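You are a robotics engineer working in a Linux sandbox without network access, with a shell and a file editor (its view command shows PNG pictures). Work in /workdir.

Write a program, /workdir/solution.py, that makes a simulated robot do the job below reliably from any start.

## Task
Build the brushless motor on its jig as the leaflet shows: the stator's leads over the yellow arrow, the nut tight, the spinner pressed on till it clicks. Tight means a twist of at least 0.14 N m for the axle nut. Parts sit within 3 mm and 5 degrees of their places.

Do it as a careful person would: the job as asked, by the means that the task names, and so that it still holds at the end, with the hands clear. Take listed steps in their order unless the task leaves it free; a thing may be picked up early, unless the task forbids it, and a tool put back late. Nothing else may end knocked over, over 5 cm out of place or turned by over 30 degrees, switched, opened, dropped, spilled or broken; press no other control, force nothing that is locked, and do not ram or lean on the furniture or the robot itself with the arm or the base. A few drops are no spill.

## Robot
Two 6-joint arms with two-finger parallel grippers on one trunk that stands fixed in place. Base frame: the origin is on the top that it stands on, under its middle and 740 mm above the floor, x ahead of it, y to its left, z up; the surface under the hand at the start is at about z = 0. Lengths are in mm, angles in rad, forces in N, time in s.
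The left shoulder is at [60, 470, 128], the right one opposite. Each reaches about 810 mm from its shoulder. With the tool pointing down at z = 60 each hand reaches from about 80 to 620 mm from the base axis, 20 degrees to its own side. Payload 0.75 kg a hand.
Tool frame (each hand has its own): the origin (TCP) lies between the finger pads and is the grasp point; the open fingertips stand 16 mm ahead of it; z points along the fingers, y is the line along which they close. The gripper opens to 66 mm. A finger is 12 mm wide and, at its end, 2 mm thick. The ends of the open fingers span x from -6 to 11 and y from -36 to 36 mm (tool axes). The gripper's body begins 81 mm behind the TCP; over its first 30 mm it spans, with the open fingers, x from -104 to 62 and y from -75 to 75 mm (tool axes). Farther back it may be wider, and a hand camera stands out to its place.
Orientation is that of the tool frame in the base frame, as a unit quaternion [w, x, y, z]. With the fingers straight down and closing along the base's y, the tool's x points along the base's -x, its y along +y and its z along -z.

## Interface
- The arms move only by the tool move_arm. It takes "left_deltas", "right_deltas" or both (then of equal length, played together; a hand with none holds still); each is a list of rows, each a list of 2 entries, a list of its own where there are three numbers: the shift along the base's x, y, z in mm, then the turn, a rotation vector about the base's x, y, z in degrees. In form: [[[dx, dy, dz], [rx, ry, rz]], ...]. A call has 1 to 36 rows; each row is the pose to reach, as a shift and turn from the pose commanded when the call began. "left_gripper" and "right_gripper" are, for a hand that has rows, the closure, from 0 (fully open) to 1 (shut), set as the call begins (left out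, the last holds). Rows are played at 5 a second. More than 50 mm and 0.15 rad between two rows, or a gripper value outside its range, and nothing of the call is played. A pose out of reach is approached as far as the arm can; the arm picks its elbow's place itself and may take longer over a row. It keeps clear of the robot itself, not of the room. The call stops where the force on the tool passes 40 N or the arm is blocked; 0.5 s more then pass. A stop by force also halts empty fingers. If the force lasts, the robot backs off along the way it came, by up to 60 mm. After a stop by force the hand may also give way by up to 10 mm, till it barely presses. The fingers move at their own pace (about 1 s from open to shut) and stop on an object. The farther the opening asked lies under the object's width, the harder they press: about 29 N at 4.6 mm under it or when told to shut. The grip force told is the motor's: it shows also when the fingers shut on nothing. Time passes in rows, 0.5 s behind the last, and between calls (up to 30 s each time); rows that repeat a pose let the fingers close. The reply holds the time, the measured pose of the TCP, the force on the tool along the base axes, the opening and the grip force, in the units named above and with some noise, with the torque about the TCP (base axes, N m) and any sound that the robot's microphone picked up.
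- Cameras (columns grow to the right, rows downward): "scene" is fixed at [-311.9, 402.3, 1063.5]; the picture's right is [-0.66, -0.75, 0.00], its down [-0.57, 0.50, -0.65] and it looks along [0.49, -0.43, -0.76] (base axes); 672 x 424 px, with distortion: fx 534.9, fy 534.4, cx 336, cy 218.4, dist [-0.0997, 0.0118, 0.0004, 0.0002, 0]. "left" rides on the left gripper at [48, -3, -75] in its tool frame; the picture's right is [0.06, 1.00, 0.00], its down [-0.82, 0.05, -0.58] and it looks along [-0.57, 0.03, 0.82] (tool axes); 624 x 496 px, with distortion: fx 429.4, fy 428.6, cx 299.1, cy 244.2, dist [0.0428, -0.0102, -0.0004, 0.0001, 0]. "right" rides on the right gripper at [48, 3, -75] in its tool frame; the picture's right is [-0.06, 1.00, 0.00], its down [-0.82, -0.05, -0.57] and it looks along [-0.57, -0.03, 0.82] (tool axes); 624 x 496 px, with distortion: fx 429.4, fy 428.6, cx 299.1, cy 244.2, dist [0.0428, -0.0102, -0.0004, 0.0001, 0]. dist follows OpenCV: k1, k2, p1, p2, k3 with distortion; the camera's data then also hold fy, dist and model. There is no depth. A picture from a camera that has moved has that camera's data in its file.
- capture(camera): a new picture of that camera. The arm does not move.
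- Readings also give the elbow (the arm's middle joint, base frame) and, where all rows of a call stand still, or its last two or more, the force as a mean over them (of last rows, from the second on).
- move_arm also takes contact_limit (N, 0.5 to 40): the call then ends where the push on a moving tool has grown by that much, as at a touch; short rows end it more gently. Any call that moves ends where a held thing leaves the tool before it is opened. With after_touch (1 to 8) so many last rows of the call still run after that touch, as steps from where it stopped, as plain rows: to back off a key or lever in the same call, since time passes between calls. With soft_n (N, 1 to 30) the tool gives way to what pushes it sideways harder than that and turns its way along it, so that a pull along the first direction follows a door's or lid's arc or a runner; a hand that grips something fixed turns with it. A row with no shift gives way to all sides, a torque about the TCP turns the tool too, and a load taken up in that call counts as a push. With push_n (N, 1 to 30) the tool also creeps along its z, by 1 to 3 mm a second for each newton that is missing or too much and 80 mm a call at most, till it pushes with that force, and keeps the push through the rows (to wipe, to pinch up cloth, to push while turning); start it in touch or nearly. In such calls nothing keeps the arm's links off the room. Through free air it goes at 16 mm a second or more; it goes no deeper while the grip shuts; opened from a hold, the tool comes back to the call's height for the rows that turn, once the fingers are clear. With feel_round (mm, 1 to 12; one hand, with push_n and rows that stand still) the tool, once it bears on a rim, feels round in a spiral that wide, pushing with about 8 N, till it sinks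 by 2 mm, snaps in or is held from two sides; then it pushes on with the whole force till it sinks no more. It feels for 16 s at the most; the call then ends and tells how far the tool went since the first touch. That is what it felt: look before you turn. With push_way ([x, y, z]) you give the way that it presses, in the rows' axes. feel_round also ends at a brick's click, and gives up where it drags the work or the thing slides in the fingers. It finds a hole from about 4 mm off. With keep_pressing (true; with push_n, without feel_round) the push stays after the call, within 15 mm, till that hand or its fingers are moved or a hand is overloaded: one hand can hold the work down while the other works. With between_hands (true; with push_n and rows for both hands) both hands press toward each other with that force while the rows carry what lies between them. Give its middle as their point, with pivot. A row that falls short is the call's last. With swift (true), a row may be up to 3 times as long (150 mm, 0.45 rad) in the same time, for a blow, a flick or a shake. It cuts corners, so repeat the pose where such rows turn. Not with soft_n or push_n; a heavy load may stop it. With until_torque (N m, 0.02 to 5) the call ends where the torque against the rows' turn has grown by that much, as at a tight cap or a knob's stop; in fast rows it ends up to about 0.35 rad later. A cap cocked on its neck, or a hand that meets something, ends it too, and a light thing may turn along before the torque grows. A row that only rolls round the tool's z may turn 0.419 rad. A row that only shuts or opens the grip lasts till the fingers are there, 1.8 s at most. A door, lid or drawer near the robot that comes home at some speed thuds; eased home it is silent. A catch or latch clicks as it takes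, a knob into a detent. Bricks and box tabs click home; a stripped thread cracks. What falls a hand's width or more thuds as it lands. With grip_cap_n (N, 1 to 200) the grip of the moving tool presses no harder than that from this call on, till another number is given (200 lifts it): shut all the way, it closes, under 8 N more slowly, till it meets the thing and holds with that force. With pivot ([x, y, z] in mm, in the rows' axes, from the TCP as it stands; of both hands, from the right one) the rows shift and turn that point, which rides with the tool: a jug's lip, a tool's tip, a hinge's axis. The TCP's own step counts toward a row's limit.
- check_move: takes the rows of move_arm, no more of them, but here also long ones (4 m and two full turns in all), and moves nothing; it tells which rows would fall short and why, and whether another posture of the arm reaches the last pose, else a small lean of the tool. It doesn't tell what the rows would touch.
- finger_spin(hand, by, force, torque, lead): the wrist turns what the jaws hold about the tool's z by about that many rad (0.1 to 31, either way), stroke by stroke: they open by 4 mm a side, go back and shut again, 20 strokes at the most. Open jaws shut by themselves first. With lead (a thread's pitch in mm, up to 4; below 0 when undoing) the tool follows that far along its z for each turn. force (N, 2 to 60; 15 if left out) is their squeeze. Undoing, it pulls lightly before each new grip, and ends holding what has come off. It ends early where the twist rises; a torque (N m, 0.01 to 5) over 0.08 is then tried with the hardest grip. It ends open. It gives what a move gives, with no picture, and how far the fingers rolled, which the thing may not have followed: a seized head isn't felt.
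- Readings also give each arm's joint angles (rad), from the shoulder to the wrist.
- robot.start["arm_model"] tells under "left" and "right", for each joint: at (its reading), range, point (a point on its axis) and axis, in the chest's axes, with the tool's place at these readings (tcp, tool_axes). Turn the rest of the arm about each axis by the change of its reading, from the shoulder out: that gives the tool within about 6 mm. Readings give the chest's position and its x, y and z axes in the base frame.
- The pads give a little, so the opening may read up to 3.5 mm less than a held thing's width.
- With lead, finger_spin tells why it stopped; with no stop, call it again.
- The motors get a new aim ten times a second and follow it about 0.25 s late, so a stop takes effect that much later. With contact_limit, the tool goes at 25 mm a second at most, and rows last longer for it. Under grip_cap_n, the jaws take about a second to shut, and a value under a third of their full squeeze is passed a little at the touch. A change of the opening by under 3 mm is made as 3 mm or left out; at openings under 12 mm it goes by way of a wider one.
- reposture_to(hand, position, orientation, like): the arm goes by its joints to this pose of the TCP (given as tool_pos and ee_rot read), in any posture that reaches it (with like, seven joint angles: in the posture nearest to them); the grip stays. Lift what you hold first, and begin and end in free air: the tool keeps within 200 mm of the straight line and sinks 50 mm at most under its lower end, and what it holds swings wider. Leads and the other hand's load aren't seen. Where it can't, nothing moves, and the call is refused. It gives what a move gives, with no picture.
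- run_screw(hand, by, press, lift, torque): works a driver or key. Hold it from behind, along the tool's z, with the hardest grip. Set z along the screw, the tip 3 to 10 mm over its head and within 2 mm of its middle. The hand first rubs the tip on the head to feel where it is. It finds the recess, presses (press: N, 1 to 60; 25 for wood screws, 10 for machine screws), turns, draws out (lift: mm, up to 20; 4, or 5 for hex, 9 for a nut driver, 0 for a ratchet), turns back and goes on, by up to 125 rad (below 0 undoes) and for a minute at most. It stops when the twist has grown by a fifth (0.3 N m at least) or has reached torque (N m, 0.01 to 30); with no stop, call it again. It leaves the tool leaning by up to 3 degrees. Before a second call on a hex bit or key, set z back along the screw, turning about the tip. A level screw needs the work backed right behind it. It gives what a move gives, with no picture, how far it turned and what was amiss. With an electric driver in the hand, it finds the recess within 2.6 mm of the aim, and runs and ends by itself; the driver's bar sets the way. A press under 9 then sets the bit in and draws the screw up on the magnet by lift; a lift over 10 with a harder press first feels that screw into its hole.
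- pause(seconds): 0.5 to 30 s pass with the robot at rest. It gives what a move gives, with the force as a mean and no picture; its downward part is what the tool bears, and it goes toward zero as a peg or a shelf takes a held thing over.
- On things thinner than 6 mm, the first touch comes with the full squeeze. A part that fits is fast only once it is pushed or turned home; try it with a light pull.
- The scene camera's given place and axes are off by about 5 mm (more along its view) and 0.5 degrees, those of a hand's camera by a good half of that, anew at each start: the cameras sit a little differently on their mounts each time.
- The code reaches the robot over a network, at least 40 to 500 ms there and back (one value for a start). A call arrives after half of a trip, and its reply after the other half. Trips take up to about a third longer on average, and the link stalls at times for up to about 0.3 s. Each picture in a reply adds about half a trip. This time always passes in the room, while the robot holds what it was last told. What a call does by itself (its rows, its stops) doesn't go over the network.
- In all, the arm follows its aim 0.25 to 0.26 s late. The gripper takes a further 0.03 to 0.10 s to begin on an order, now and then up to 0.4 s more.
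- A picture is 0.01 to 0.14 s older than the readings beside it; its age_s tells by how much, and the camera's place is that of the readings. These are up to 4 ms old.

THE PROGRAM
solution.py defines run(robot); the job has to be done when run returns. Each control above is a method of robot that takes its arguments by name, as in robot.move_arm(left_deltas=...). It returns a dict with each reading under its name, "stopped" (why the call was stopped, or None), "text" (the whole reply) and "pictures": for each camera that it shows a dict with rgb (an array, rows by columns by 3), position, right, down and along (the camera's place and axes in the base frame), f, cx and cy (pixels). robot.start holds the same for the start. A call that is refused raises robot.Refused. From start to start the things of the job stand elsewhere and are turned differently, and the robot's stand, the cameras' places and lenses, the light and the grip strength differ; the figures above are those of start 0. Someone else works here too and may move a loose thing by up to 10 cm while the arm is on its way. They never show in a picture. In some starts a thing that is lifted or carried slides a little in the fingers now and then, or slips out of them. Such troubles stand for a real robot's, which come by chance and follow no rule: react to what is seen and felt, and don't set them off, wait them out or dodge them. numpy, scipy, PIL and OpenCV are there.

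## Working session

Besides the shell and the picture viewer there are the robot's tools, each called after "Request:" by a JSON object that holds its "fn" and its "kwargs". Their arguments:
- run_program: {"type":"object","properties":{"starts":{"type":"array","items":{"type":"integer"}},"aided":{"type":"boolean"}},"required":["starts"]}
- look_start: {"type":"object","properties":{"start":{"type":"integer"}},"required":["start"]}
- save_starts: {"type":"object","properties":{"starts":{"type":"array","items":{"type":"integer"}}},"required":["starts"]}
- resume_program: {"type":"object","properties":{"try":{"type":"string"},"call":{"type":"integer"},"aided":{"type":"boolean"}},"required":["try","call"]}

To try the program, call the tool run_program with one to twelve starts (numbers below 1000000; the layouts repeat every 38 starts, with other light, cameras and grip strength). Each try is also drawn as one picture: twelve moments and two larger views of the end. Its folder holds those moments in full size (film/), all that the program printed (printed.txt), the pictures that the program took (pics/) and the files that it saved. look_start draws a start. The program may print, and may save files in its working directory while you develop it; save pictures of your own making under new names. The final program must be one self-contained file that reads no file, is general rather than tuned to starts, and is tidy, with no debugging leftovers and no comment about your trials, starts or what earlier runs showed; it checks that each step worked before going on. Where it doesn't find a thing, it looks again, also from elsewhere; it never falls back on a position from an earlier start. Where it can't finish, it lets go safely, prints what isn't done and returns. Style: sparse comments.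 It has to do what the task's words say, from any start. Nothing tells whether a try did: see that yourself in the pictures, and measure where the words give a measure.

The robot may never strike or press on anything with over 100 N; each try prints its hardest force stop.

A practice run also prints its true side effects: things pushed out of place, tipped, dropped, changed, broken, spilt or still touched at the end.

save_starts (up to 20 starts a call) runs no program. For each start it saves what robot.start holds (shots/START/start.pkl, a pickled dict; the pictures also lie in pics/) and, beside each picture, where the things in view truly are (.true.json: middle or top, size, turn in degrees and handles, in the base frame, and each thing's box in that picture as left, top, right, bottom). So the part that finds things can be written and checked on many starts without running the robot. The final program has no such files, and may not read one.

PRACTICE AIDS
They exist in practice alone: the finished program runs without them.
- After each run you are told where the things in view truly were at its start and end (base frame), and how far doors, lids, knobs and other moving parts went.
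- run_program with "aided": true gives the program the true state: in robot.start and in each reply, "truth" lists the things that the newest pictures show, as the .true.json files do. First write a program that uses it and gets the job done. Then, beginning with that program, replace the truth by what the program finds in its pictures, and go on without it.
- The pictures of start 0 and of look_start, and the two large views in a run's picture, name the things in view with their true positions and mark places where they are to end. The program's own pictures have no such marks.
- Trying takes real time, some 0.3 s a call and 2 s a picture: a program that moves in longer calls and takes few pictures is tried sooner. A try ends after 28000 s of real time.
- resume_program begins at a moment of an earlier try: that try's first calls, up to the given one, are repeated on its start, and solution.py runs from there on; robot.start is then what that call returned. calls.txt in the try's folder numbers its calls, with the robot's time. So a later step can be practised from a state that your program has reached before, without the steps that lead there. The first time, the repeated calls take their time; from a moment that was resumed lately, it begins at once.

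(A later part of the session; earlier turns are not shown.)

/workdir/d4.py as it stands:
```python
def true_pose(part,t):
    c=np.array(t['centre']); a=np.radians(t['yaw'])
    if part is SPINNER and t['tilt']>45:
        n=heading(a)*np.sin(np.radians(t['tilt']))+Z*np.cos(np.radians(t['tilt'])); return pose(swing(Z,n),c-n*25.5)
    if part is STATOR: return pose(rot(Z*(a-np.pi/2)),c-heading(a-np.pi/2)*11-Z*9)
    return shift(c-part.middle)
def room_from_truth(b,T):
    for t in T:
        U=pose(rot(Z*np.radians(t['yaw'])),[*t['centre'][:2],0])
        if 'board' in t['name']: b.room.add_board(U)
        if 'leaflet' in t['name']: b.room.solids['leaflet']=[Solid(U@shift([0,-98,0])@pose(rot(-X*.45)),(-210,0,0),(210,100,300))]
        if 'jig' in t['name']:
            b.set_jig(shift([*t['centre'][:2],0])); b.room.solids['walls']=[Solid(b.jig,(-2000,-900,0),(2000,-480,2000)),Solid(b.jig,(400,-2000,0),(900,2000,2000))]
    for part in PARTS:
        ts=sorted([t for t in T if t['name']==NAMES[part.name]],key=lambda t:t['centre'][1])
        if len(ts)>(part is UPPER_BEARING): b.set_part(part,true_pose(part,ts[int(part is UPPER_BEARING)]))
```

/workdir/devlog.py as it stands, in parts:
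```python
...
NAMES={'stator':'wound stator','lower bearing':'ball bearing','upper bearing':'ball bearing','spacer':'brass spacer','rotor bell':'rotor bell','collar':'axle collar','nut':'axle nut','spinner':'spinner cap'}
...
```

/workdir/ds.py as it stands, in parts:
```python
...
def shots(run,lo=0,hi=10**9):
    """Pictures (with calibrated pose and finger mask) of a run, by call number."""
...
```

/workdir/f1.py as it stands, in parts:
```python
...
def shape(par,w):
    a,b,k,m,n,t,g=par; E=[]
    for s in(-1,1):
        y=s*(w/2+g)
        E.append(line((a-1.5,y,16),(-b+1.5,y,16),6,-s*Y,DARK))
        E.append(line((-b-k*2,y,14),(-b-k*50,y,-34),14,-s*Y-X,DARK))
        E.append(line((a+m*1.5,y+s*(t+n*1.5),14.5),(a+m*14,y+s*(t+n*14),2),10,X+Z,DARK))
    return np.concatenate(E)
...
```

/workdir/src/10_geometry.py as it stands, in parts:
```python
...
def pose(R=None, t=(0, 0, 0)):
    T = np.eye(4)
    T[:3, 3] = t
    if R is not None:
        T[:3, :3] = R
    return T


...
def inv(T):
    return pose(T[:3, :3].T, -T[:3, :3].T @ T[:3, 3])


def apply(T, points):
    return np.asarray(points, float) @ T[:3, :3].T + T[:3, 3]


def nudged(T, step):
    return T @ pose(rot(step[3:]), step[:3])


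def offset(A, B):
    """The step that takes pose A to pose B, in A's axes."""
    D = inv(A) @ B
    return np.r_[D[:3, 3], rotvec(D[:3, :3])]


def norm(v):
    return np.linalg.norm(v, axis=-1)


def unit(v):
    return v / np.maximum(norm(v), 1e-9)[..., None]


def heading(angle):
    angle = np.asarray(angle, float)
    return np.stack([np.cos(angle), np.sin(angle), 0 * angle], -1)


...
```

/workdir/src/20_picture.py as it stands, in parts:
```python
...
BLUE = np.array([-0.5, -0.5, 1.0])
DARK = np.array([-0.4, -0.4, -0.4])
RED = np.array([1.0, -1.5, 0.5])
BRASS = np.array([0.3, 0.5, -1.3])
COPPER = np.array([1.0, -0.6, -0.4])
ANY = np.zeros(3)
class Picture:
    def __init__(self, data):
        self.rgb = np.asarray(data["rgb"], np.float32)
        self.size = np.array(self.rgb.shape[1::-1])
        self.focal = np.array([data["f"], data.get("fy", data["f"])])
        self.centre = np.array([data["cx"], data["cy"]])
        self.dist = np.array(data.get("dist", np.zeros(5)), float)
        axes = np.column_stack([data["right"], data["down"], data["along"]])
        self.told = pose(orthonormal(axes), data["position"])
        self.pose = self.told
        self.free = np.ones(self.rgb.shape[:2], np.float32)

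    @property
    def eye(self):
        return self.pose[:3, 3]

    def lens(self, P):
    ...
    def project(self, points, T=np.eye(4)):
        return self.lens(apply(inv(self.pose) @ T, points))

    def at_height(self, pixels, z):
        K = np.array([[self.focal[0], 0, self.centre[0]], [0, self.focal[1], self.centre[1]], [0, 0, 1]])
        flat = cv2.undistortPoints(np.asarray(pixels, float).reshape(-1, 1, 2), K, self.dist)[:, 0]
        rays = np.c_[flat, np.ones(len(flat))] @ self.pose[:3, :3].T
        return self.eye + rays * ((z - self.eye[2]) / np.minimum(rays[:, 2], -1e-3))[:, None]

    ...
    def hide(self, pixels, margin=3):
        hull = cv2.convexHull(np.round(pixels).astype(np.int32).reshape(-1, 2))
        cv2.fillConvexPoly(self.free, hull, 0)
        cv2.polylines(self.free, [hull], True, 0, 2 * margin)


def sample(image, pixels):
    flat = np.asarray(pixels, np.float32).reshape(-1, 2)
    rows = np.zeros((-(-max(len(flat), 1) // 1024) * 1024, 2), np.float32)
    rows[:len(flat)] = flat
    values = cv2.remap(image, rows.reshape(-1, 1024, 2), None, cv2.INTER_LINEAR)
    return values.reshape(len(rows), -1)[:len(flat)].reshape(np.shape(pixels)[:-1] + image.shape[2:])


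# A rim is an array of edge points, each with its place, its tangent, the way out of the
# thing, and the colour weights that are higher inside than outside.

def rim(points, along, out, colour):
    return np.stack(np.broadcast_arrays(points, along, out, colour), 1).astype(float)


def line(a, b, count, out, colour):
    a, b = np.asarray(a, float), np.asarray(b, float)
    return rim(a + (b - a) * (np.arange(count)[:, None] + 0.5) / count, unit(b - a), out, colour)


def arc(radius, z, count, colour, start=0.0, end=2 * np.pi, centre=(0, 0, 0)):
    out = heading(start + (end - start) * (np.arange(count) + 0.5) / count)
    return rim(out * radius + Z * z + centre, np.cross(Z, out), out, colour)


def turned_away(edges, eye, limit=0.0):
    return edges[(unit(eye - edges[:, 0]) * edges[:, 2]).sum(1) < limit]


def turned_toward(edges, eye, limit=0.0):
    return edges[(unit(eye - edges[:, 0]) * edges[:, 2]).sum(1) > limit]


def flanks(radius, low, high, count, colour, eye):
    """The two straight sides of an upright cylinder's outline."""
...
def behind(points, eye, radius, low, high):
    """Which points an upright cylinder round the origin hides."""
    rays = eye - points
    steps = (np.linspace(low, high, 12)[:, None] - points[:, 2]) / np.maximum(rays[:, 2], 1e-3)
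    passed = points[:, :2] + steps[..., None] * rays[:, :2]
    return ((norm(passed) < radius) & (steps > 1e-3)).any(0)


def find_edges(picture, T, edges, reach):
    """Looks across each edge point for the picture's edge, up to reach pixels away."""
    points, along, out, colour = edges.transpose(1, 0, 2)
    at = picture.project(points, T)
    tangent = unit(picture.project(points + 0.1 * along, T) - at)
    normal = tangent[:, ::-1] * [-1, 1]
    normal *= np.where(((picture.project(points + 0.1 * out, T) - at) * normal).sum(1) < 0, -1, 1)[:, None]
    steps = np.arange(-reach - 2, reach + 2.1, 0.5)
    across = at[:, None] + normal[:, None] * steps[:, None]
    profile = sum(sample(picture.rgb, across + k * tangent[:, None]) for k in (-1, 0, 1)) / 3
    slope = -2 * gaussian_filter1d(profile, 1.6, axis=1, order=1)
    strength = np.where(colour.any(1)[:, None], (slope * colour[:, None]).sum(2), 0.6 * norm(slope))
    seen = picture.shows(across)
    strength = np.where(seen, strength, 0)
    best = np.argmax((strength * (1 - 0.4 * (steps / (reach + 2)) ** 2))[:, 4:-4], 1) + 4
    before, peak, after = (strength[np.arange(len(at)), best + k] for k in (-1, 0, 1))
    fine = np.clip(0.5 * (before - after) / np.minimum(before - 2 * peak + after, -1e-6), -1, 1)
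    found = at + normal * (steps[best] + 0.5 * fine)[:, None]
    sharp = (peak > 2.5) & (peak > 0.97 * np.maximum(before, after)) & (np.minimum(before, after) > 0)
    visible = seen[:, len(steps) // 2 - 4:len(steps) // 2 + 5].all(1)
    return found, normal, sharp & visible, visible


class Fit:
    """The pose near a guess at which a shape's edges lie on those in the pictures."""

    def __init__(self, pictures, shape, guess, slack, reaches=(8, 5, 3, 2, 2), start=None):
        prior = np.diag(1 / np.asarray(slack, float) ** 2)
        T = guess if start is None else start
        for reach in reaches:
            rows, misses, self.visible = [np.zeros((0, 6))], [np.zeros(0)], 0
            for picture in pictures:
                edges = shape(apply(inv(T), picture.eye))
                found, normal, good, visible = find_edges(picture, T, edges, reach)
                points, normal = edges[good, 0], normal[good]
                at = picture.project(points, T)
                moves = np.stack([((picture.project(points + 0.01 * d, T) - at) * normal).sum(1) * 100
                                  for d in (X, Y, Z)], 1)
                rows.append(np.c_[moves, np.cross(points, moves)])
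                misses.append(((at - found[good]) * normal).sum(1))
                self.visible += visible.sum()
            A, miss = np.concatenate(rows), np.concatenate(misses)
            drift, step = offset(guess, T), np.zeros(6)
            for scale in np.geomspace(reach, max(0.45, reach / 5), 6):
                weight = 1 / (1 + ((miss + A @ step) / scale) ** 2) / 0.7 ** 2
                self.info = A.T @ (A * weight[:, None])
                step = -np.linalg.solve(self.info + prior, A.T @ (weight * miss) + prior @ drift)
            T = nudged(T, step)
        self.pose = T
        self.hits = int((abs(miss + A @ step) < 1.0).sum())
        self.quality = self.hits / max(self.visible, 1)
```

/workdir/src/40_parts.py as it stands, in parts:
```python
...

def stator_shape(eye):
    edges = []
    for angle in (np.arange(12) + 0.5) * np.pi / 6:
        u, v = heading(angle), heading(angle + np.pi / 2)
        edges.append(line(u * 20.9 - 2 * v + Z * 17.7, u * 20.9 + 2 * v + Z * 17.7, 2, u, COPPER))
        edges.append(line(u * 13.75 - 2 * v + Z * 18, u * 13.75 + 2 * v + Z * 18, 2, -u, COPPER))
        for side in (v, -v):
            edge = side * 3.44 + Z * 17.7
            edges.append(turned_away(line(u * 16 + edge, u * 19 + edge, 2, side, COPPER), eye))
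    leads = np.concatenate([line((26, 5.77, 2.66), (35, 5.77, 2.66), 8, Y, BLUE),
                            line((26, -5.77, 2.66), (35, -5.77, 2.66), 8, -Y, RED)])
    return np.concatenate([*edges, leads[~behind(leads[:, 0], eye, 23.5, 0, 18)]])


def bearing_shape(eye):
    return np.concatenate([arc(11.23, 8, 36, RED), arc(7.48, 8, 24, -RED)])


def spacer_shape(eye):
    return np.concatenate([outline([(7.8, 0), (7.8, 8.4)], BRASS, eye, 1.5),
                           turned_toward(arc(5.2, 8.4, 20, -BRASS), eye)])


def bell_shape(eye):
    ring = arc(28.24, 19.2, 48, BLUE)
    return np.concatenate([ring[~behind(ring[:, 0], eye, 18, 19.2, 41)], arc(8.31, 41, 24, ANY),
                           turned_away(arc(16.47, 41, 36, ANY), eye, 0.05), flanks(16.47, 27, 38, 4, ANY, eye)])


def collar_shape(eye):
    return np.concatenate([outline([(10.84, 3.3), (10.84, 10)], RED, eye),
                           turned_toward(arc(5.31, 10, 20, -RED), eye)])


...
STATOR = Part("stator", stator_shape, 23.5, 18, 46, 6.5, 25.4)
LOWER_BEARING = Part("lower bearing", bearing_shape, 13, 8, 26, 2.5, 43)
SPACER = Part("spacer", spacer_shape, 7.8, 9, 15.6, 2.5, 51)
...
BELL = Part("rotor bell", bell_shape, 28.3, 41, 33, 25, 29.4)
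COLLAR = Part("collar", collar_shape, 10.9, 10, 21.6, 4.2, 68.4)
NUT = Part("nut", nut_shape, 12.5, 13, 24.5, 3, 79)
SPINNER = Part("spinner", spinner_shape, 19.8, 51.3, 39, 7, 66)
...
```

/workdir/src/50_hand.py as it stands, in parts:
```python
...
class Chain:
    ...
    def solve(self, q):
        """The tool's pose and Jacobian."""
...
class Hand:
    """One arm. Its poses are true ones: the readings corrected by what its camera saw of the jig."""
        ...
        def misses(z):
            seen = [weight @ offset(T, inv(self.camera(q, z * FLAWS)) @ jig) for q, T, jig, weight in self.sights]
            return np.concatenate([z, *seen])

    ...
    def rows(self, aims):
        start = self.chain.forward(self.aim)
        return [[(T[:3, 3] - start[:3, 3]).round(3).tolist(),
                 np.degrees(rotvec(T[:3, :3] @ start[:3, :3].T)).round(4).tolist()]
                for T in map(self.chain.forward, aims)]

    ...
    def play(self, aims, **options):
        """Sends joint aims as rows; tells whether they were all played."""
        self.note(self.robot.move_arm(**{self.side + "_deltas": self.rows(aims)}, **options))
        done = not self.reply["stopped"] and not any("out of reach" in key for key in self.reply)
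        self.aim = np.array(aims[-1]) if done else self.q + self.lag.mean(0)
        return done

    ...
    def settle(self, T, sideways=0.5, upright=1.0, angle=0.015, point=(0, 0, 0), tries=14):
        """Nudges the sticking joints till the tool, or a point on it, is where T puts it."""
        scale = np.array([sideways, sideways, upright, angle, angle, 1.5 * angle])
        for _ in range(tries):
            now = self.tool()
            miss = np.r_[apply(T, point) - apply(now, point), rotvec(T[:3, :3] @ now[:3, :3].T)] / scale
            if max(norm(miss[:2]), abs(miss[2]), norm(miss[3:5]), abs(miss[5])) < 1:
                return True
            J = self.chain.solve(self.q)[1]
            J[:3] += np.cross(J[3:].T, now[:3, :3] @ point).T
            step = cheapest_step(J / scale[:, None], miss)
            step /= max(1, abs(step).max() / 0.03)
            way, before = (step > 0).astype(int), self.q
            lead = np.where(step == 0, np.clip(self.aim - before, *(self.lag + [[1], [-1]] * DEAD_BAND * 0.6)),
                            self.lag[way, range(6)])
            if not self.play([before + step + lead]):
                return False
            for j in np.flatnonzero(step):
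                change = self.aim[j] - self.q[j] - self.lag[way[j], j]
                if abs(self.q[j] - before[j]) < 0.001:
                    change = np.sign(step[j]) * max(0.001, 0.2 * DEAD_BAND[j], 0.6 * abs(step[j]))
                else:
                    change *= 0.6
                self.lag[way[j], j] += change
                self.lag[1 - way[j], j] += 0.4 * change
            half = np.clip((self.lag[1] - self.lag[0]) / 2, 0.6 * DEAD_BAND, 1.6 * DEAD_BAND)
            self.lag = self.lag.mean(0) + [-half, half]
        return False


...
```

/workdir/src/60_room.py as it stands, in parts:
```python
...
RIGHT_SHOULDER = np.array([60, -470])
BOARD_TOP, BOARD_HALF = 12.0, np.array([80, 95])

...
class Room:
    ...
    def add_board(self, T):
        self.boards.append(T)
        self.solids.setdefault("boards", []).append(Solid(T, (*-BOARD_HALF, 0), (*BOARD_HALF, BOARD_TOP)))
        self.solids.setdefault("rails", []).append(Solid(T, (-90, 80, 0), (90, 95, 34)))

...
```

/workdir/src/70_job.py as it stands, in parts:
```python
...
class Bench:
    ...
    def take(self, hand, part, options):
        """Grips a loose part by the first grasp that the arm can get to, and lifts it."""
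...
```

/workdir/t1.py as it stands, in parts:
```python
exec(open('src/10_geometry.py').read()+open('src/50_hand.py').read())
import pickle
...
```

View /workdir/pics/m.png

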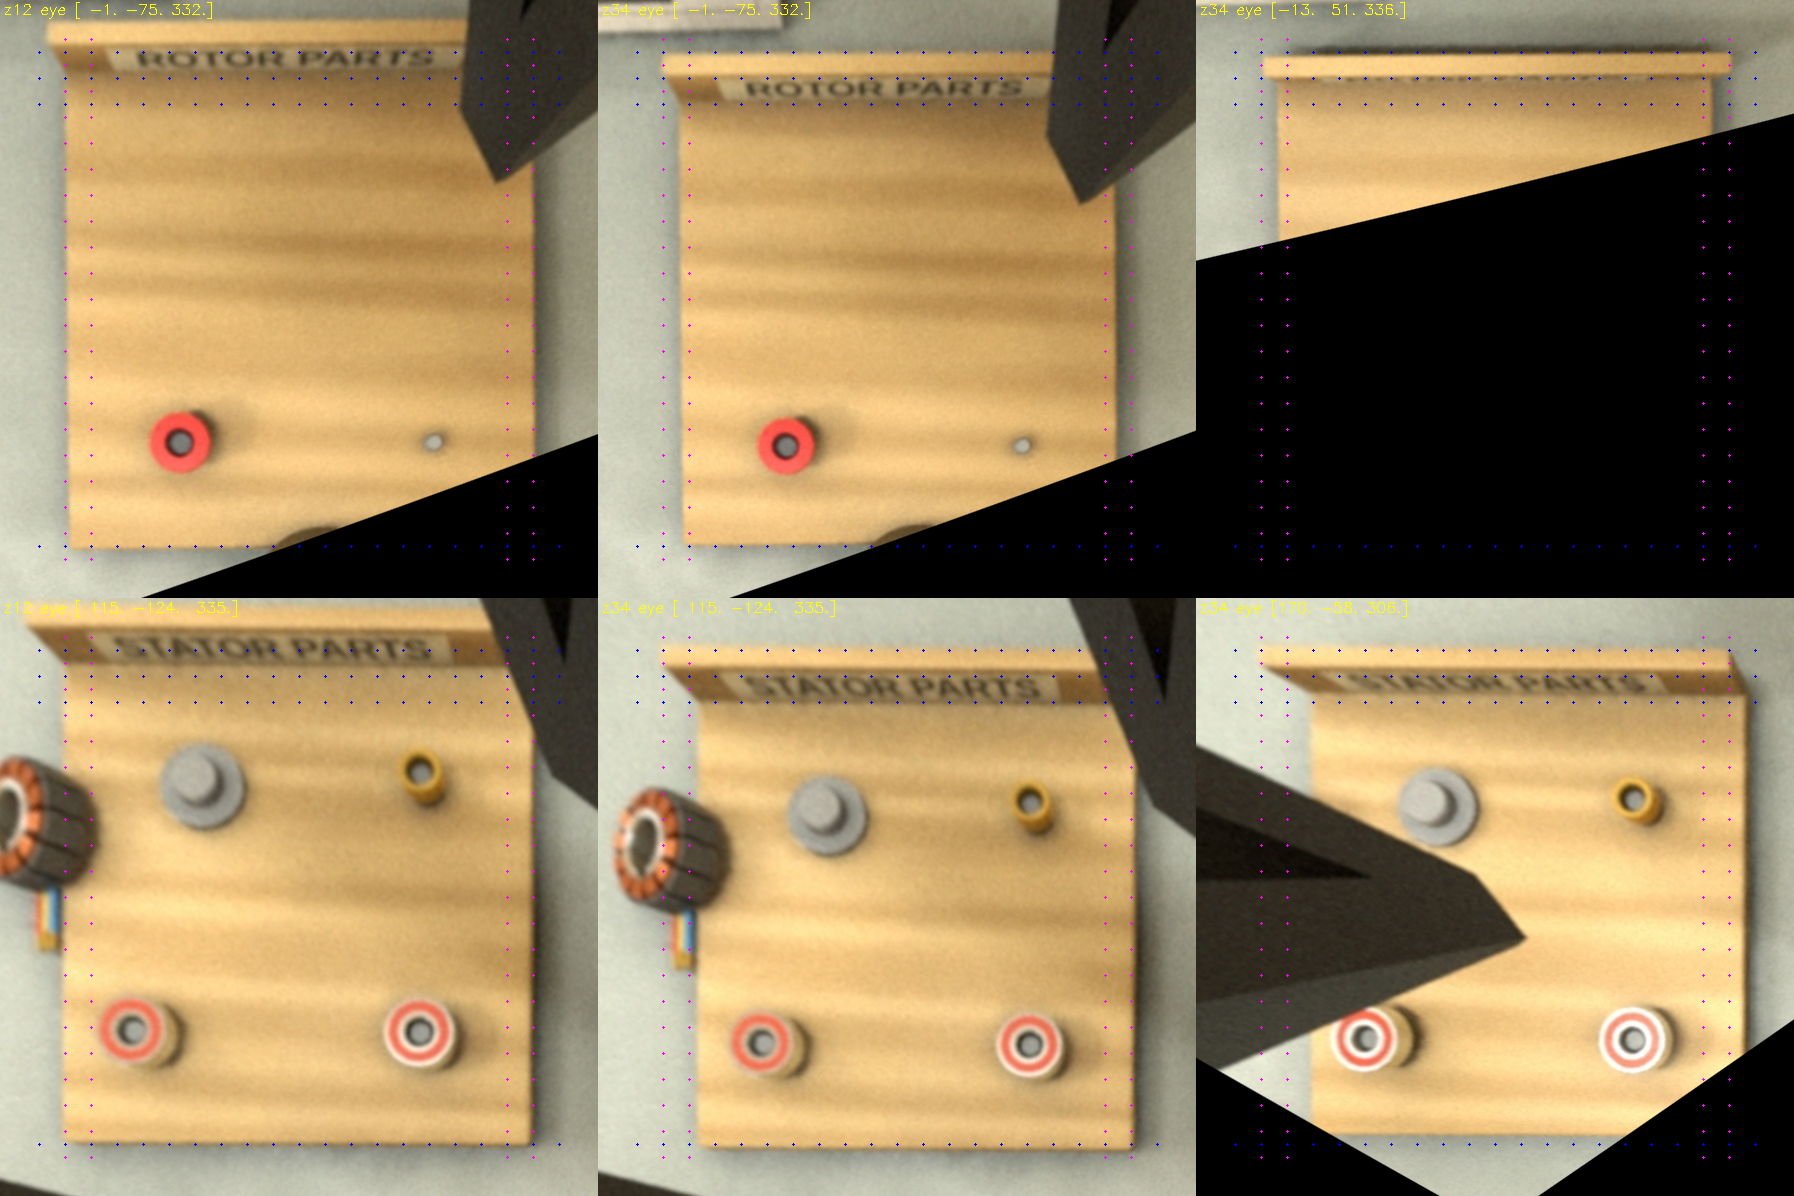

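```bash
cd /workdir
python3 - <<'E'
def sub(f,a,b):
    s=open(f).read(); assert s.count(a)==1,(f,a,s.count(a)); open(f,'w').write(s.replace(a,b))
f='src/20_picture.py'
sub(f,'''        self.free = np.ones(self.rgb.shape[:2], np.float32)
''','''        self.free = np.ones(self.rgb.shape[:2], np.float32)
        self.slope_maps = {}
''')
sub(f,'''        cv2.polylines(self.free, [hull], True, 0, 2 * margin)
''','''        cv2.polylines(self.free, [hull], True, 0, 2 * margin)

    def without(self, T, radius, low, high):
        """This picture with a cylinder hidden."""
        view = copy.copy(self)
        view.free = self.free.copy()
        view.hide(self.project(np.concatenate([arc(radius, z, 16, ANY)[:, 0] for z in (low, high)]), T))
        return view

    def slopes(self, colour):
        """The gradient of a colour at each pixel, as a complex number."""
        key = tuple(colour)
        if key not in self.slope_maps:
            if any(key):
                smooth = cv2.GaussianBlur(self.rgb @ np.float32(colour), (0, 0), 1.3)
                down, right = np.gradient(smooth)
                self.slope_maps[key] = np.complex64(right + 1j * down)
            else:
                maps = np.array([self.slopes(c) for c in (DARK, 1.5 * BLUE)])
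                self.slope_maps[key] = np.where(abs(maps[0]) > abs(maps[1]), *maps)
        return self.slope_maps[key]
''')
sub(f,'''def turned_away(''','''def bore(radius, z, count, colour):
    return arc(radius, z, count, colour) * np.array([1, 1, -1, 1])[:, None]


def turned_away(''')
sub(f,'''def turned_toward(edges, eye, limit=0.0):
    return edges[(unit(eye - edges[:, 0]) * edges[:, 2]).sum(1) > limit]


''','')
sub(f,'''def find_edges(picture, T, edges, reach):
    """Looks across each edge point for the picture's edge, up to reach pixels away."""
    points, along, out, colour = edges.transpose(1, 0, 2)
    at = picture.project(points, T)
    tangent = unit(picture.project(points + 0.1 * along, T) - at)
    normal = tangent[:, ::-1] * [-1, 1]
    normal *= np.where(((picture.project(points + 0.1 * out, T) - at) * normal).sum(1) < 0, -1, 1)[:, None]
    steps''','''def drawn(picture, T, edges):
    """Edge points in the picture, with their tangents and outward normals."""
    at, ahead, outside = picture.project(edges[:, 0] + 0.1 * np.array([0 * edges[:, 1], edges[:, 1], edges[:, 2]]), T)
    tangent = unit(ahead - at)
    normal = tangent[:, ::-1] * [-1, 1]
    return at, tangent, normal * np.where(((outside - at) * normal).sum(1) < 0, -1, 1)[:, None]


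def agreement(picture, T, edges, shifts):
    """How well edges agree with the picture's, from 0 to 1, when moved by each of some pixel shifts."""
    at, _, normal = drawn(picture, T, edges)
    u, v = (np.clip(at[:, k].round().astype(int) + shifts[:, [k]], 0, picture.size[k] - 1) for k in (0, 1))
    index, total = v * picture.size[0] + u, 0
    for colour in np.unique(edges[:, 3], axis=0):
        same = (edges[:, 3] == colour).all(1)
        slope = picture.slopes(colour).take(index[:, same]) * np.complex64(normal[same] @ [-1, 1j])
        strength = np.maximum((slope.real if colour.any() else abs(slope.real)) - abs(slope.imag), 0)
        total += (picture.free.take(index[:, same]) * strength / (strength + 4)).sum(1)
    return total / max(len(edges), 1) + np.zeros(len(shifts))


def best_shift(picture, shape, T, span):
    """Slides a shape over the picture by up to span mm; gives the best agreement and the pose for it."""
    seen = apply(inv(picture.pose), T[:3, 3])
    scale = picture.focal[0] / max(seen[2], 50)
    step = max(2, int(0.6 * scale))
    steps = np.arange(-int(span * scale / step), int(span * scale / step) + 1) * step
    shifts = np.stack(np.meshgrid(steps, steps), -1).reshape(-1, 2)
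    scores = agreement(picture, T, shape(apply(inv(T), picture.eye)), shifts)
    found = picture.at_height(picture.lens(seen) + shifts[scores.argmax()], T[2, 3])[0]
    return scores.max(), pose(T[:3, :3], found)


def find_edges(picture, T, edges, reach):
    """Looks across each edge point for the picture's edge, up to reach pixels away."""
    colour = edges[:, 3]
    at, tangent, normal = drawn(picture, T, edges)
    steps''')
s=open(f).read()
s=s[:s.index('class Fit:')]+'''class Fit:
    """The pose near a guess at which a shape's edges lie on those in the pictures.

    Blur makes things look a little larger or smaller, so the edges may also move outward together.
    """

    def __init__(self, pictures, shape, guess, slack, reaches=(8, 5, 3, 2, 2), start=None):
        prior = np.diag(1 / np.r_[slack, 0.35] ** 2)
        T = guess if start is None else start
        for reach in reaches:
            rows, misses, self.visible = [np.zeros((0, 7))], [np.zeros(0)], 0
            for picture in pictures:
                edges = shape(apply(inv(T), picture.eye))
                found, normal, good, visible = find_edges(picture, T, edges, reach)
                points, normal = edges[good, 0], normal[good]
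                at = picture.project(points, T)
                moves = ((picture.project(points + 0.01 * np.eye(3)[:, None], T) - at) * normal).sum(2).T * 100
                rows.append(np.c_[moves, np.cross(points, moves), np.ones(len(at))])
                misses.append(((at - found[good]) * normal).sum(1))
                self.visible += visible.sum()
            A, miss = np.concatenate(rows), np.concatenate(misses)
            drift, step = np.r_[offset(guess, T), 0], np.zeros(7)
            for scale in np.geomspace(reach, max(0.45, reach / 5), 6):
                weight = 1 / (1 + ((miss + A @ step) / scale) ** 2) / 0.7 ** 2
                info = A.T @ (A * weight[:, None])
                step = -np.linalg.solve(info + prior, A.T @ (weight * miss) + prior @ drift)
            T = nudged(T, step[:6])
        self.pose = T
        self.info = info[:6, :6] - np.outer(info[:6, 6], info[6, :6]) / (info[6, 6] + prior[6, 6])
        self.hits = int((abs(miss + A @ step) < 1.0).sum())
        self.quality = self.hits / max(self.visible, 1)
'''
open(f,'w').write(s)
f='src/40_parts.py'
s=open(f).read()
s=s[:s.index('def stator_shape')]+'''def stator_coils():
    ends, sides = [], []
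    for angle in (np.arange(12) + 0.5) * np.pi / 6:
        u, v = heading(angle), heading(angle + np.pi / 2)
        ends.append(line(u * 20.9 - 2 * v + Z * 17.7, u * 20.9 + 2 * v + Z * 17.7, 2, u, COPPER))
        ends.append(line(u * 13.75 - 2 * v + Z * 18, u * 13.75 + 2 * v + Z * 18, 2, -u, COPPER))
        for side in (v, -v):
            edge = side * 3.44 + Z * 17.7
            sides.append(line(u * 16 + edge, u * 19 + edge, 2, side, COPPER))
    return np.concatenate(ends), np.concatenate(sides)


COIL_ENDS, COIL_SIDES = stator_coils()
LEADS = np.concatenate([line((26, 5.77, 2.66), (35, 5.77, 2.66), 8, Y, BLUE),
                        line((26, -5.77, 2.66), (35, -5.77, 2.66), 8, -Y, RED)])


def leads_shape(eye):
    return LEADS[~behind(LEADS[:, 0], eye, 23.5, 0, 18)]


def stator_shape(eye):
    return np.concatenate([COIL_ENDS, turned_away(COIL_SIDES, eye), leads_shape(eye)])


'''+s[s.index('def bearing_shape'):]
s=s.replace('arc(7.48, 8, 24, -RED)','bore(7.48, 8, 24, RED)').replace('turned_toward(arc(5.2, 8.4, 20, -BRASS), eye)','turned_away(bore(5.2, 8.4, 20, BRASS), eye)').replace('turned_toward(arc(5.31, 10, 20, -RED), eye)','turned_away(bore(5.31, 10, 20, RED), eye)').replace('arc(8.31, 41, 24, ANY)','bore(8.31, 41, 24, ANY)')
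open(f,'w').write(s)
f='src/60_room.py'
sub(f,'np.array([80, 95])','np.array([90, 95])')
sub(f,'(-90, 80, 0), (90, 95, 34)','(-90, 87, 0), (90, 95, 34)')
sub('src/50_hand.py','''            if not self.play([before + step + lead]):
''','''            if not self.play([before + step + lead]) or norm(self.force) > 17:
''')
E
cat > r1.py <<'E'
# re-fit logged part fits with the present code and compare with the truth
from ds import *
import sys,collections
exec(open('devlog.py').read().split('_look=Hand.look')[0])
SH={'stator_shape':STATOR,'bearing_shape':LOWER_BEARING,'spacer_shape':SPACER,'bell_shape':BELL,'collar_shape':COLLAR,'nut_shape':NUT,'spinner_shape':SPINNER}
R=collections.defaultdict(list)
for run in sys.argv[1:]:
    P,d=shots(run); P={p.n:p for p in P}
    for n,name,pts,hits,q,T in d['fits']:
        if name in SH and q>.6:
            part=SH[name]; p=P[n]; ts=[t for t in p.truth if t['name']==NAMES[part.name]]
            if not ts or part is SPINNER: continue
            f=Fit([p],part.shape,T,[10,10,10,.015,.015,.02],(3,2,2,2))
            c=apply(f.pose,part.middle+(X*11 if part is STATOR else 0)); t=min(ts,key=lambda t:norm(c-t['centre'])); c0=apply(T,part.middle+(X*11 if part is STATOR else 0))
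            if norm(c-t['centre'])<8: R[name,run].append((c[2]-t['centre'][2],c0[2]-t['centre'][2],norm(c[:2]-t['centre'][:2]),norm(c0[:2]-t['centre'][:2]),f.quality,norm(p.eye-c)))
for k in sorted(R): a=np.array(R[k]); print(k,len(a),a.mean(0),a[:,:2].std(0))
E
python3 r1.py 011_start11 011_start13 011_start36 012_start11
```

```text
('bearing_shape', '011_start11') 8 [  0.54   0.51   1.01   1.01   0.95 121.96] [0.26 0.28]
('bearing_shape', '011_start13') 16 [  0.63   0.61   1.78   1.78   0.95 122.43] [0.23 0.23]
('bearing_shape', '011_start36') 16 [  0.52   0.51   0.91   0.91   0.95 120.74] [0.35 0.36]
('bearing_shape', '012_start11') 8 [  0.48   0.45   0.73   0.74   0.95 117.9 ] [0.23 0.25]
('bell_shape', '011_start13') 8 [  0.23   0.32   1.27   1.29   0.84 132.99] [0.43 0.45]
('bell_shape', '011_start36') 8 [  0.06   0.1    0.98   1.01   0.86 129.7 ] [0.68 0.46]
('collar_shape', '011_start13') 8 [  1.33   1.31   1.04   1.03   0.97 122.11] [0.51 0.55]
('collar_shape', '011_start36') 8 [  1.35   1.35   1.57   1.56   0.98 120.8 ] [0.38 0.48]
('nut_shape', '011_start13') 1 [ -4.01  -3.77   2.42   2.34   0.9  186.38] [0. 0.]
('nut_shape', '011_start36') 7 [ -1.88  -1.83   1.38   1.35   0.83 122.38] [0.56 0.5 ]
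('spacer_shape', '011_start11') 4 [  1.39   1.59   1.47   1.45   0.96 128.45] [0.76 0.21]
('spacer_shape', '011_start13') 7 [  1.93   2.1    1.71   1.65   0.89 118.29] [0.57 0.25]
('spacer_shape', '011_start36') 6 [  1.71   2.06   1.59   1.55   0.91 119.63] [1.16 0.65]
('spacer_shape', '012_start11') 6 [  1.75   1.91   1.51   1.37   0.94 120.55] [0.63 0.29]
('stator_shape', '011_start11') 8 [ -1.03  -1.08   0.81   0.83   0.92 119.95] [0.51 0.52]
('stator_shape', '011_start13') 9 [ -0.54  -0.62   1.98   2.02   0.9  115.04] [0.24 0.15]
('stator_shape', '011_start36') 8 [ -0.72  -0.76   1.11   1.11   0.9  119.23] [0.53 0.54]
('stator_shape', '012_start11') 8 [ -1.09  -1.22   0.51   0.54   0.93 116.13] [0.29 0.26]
```

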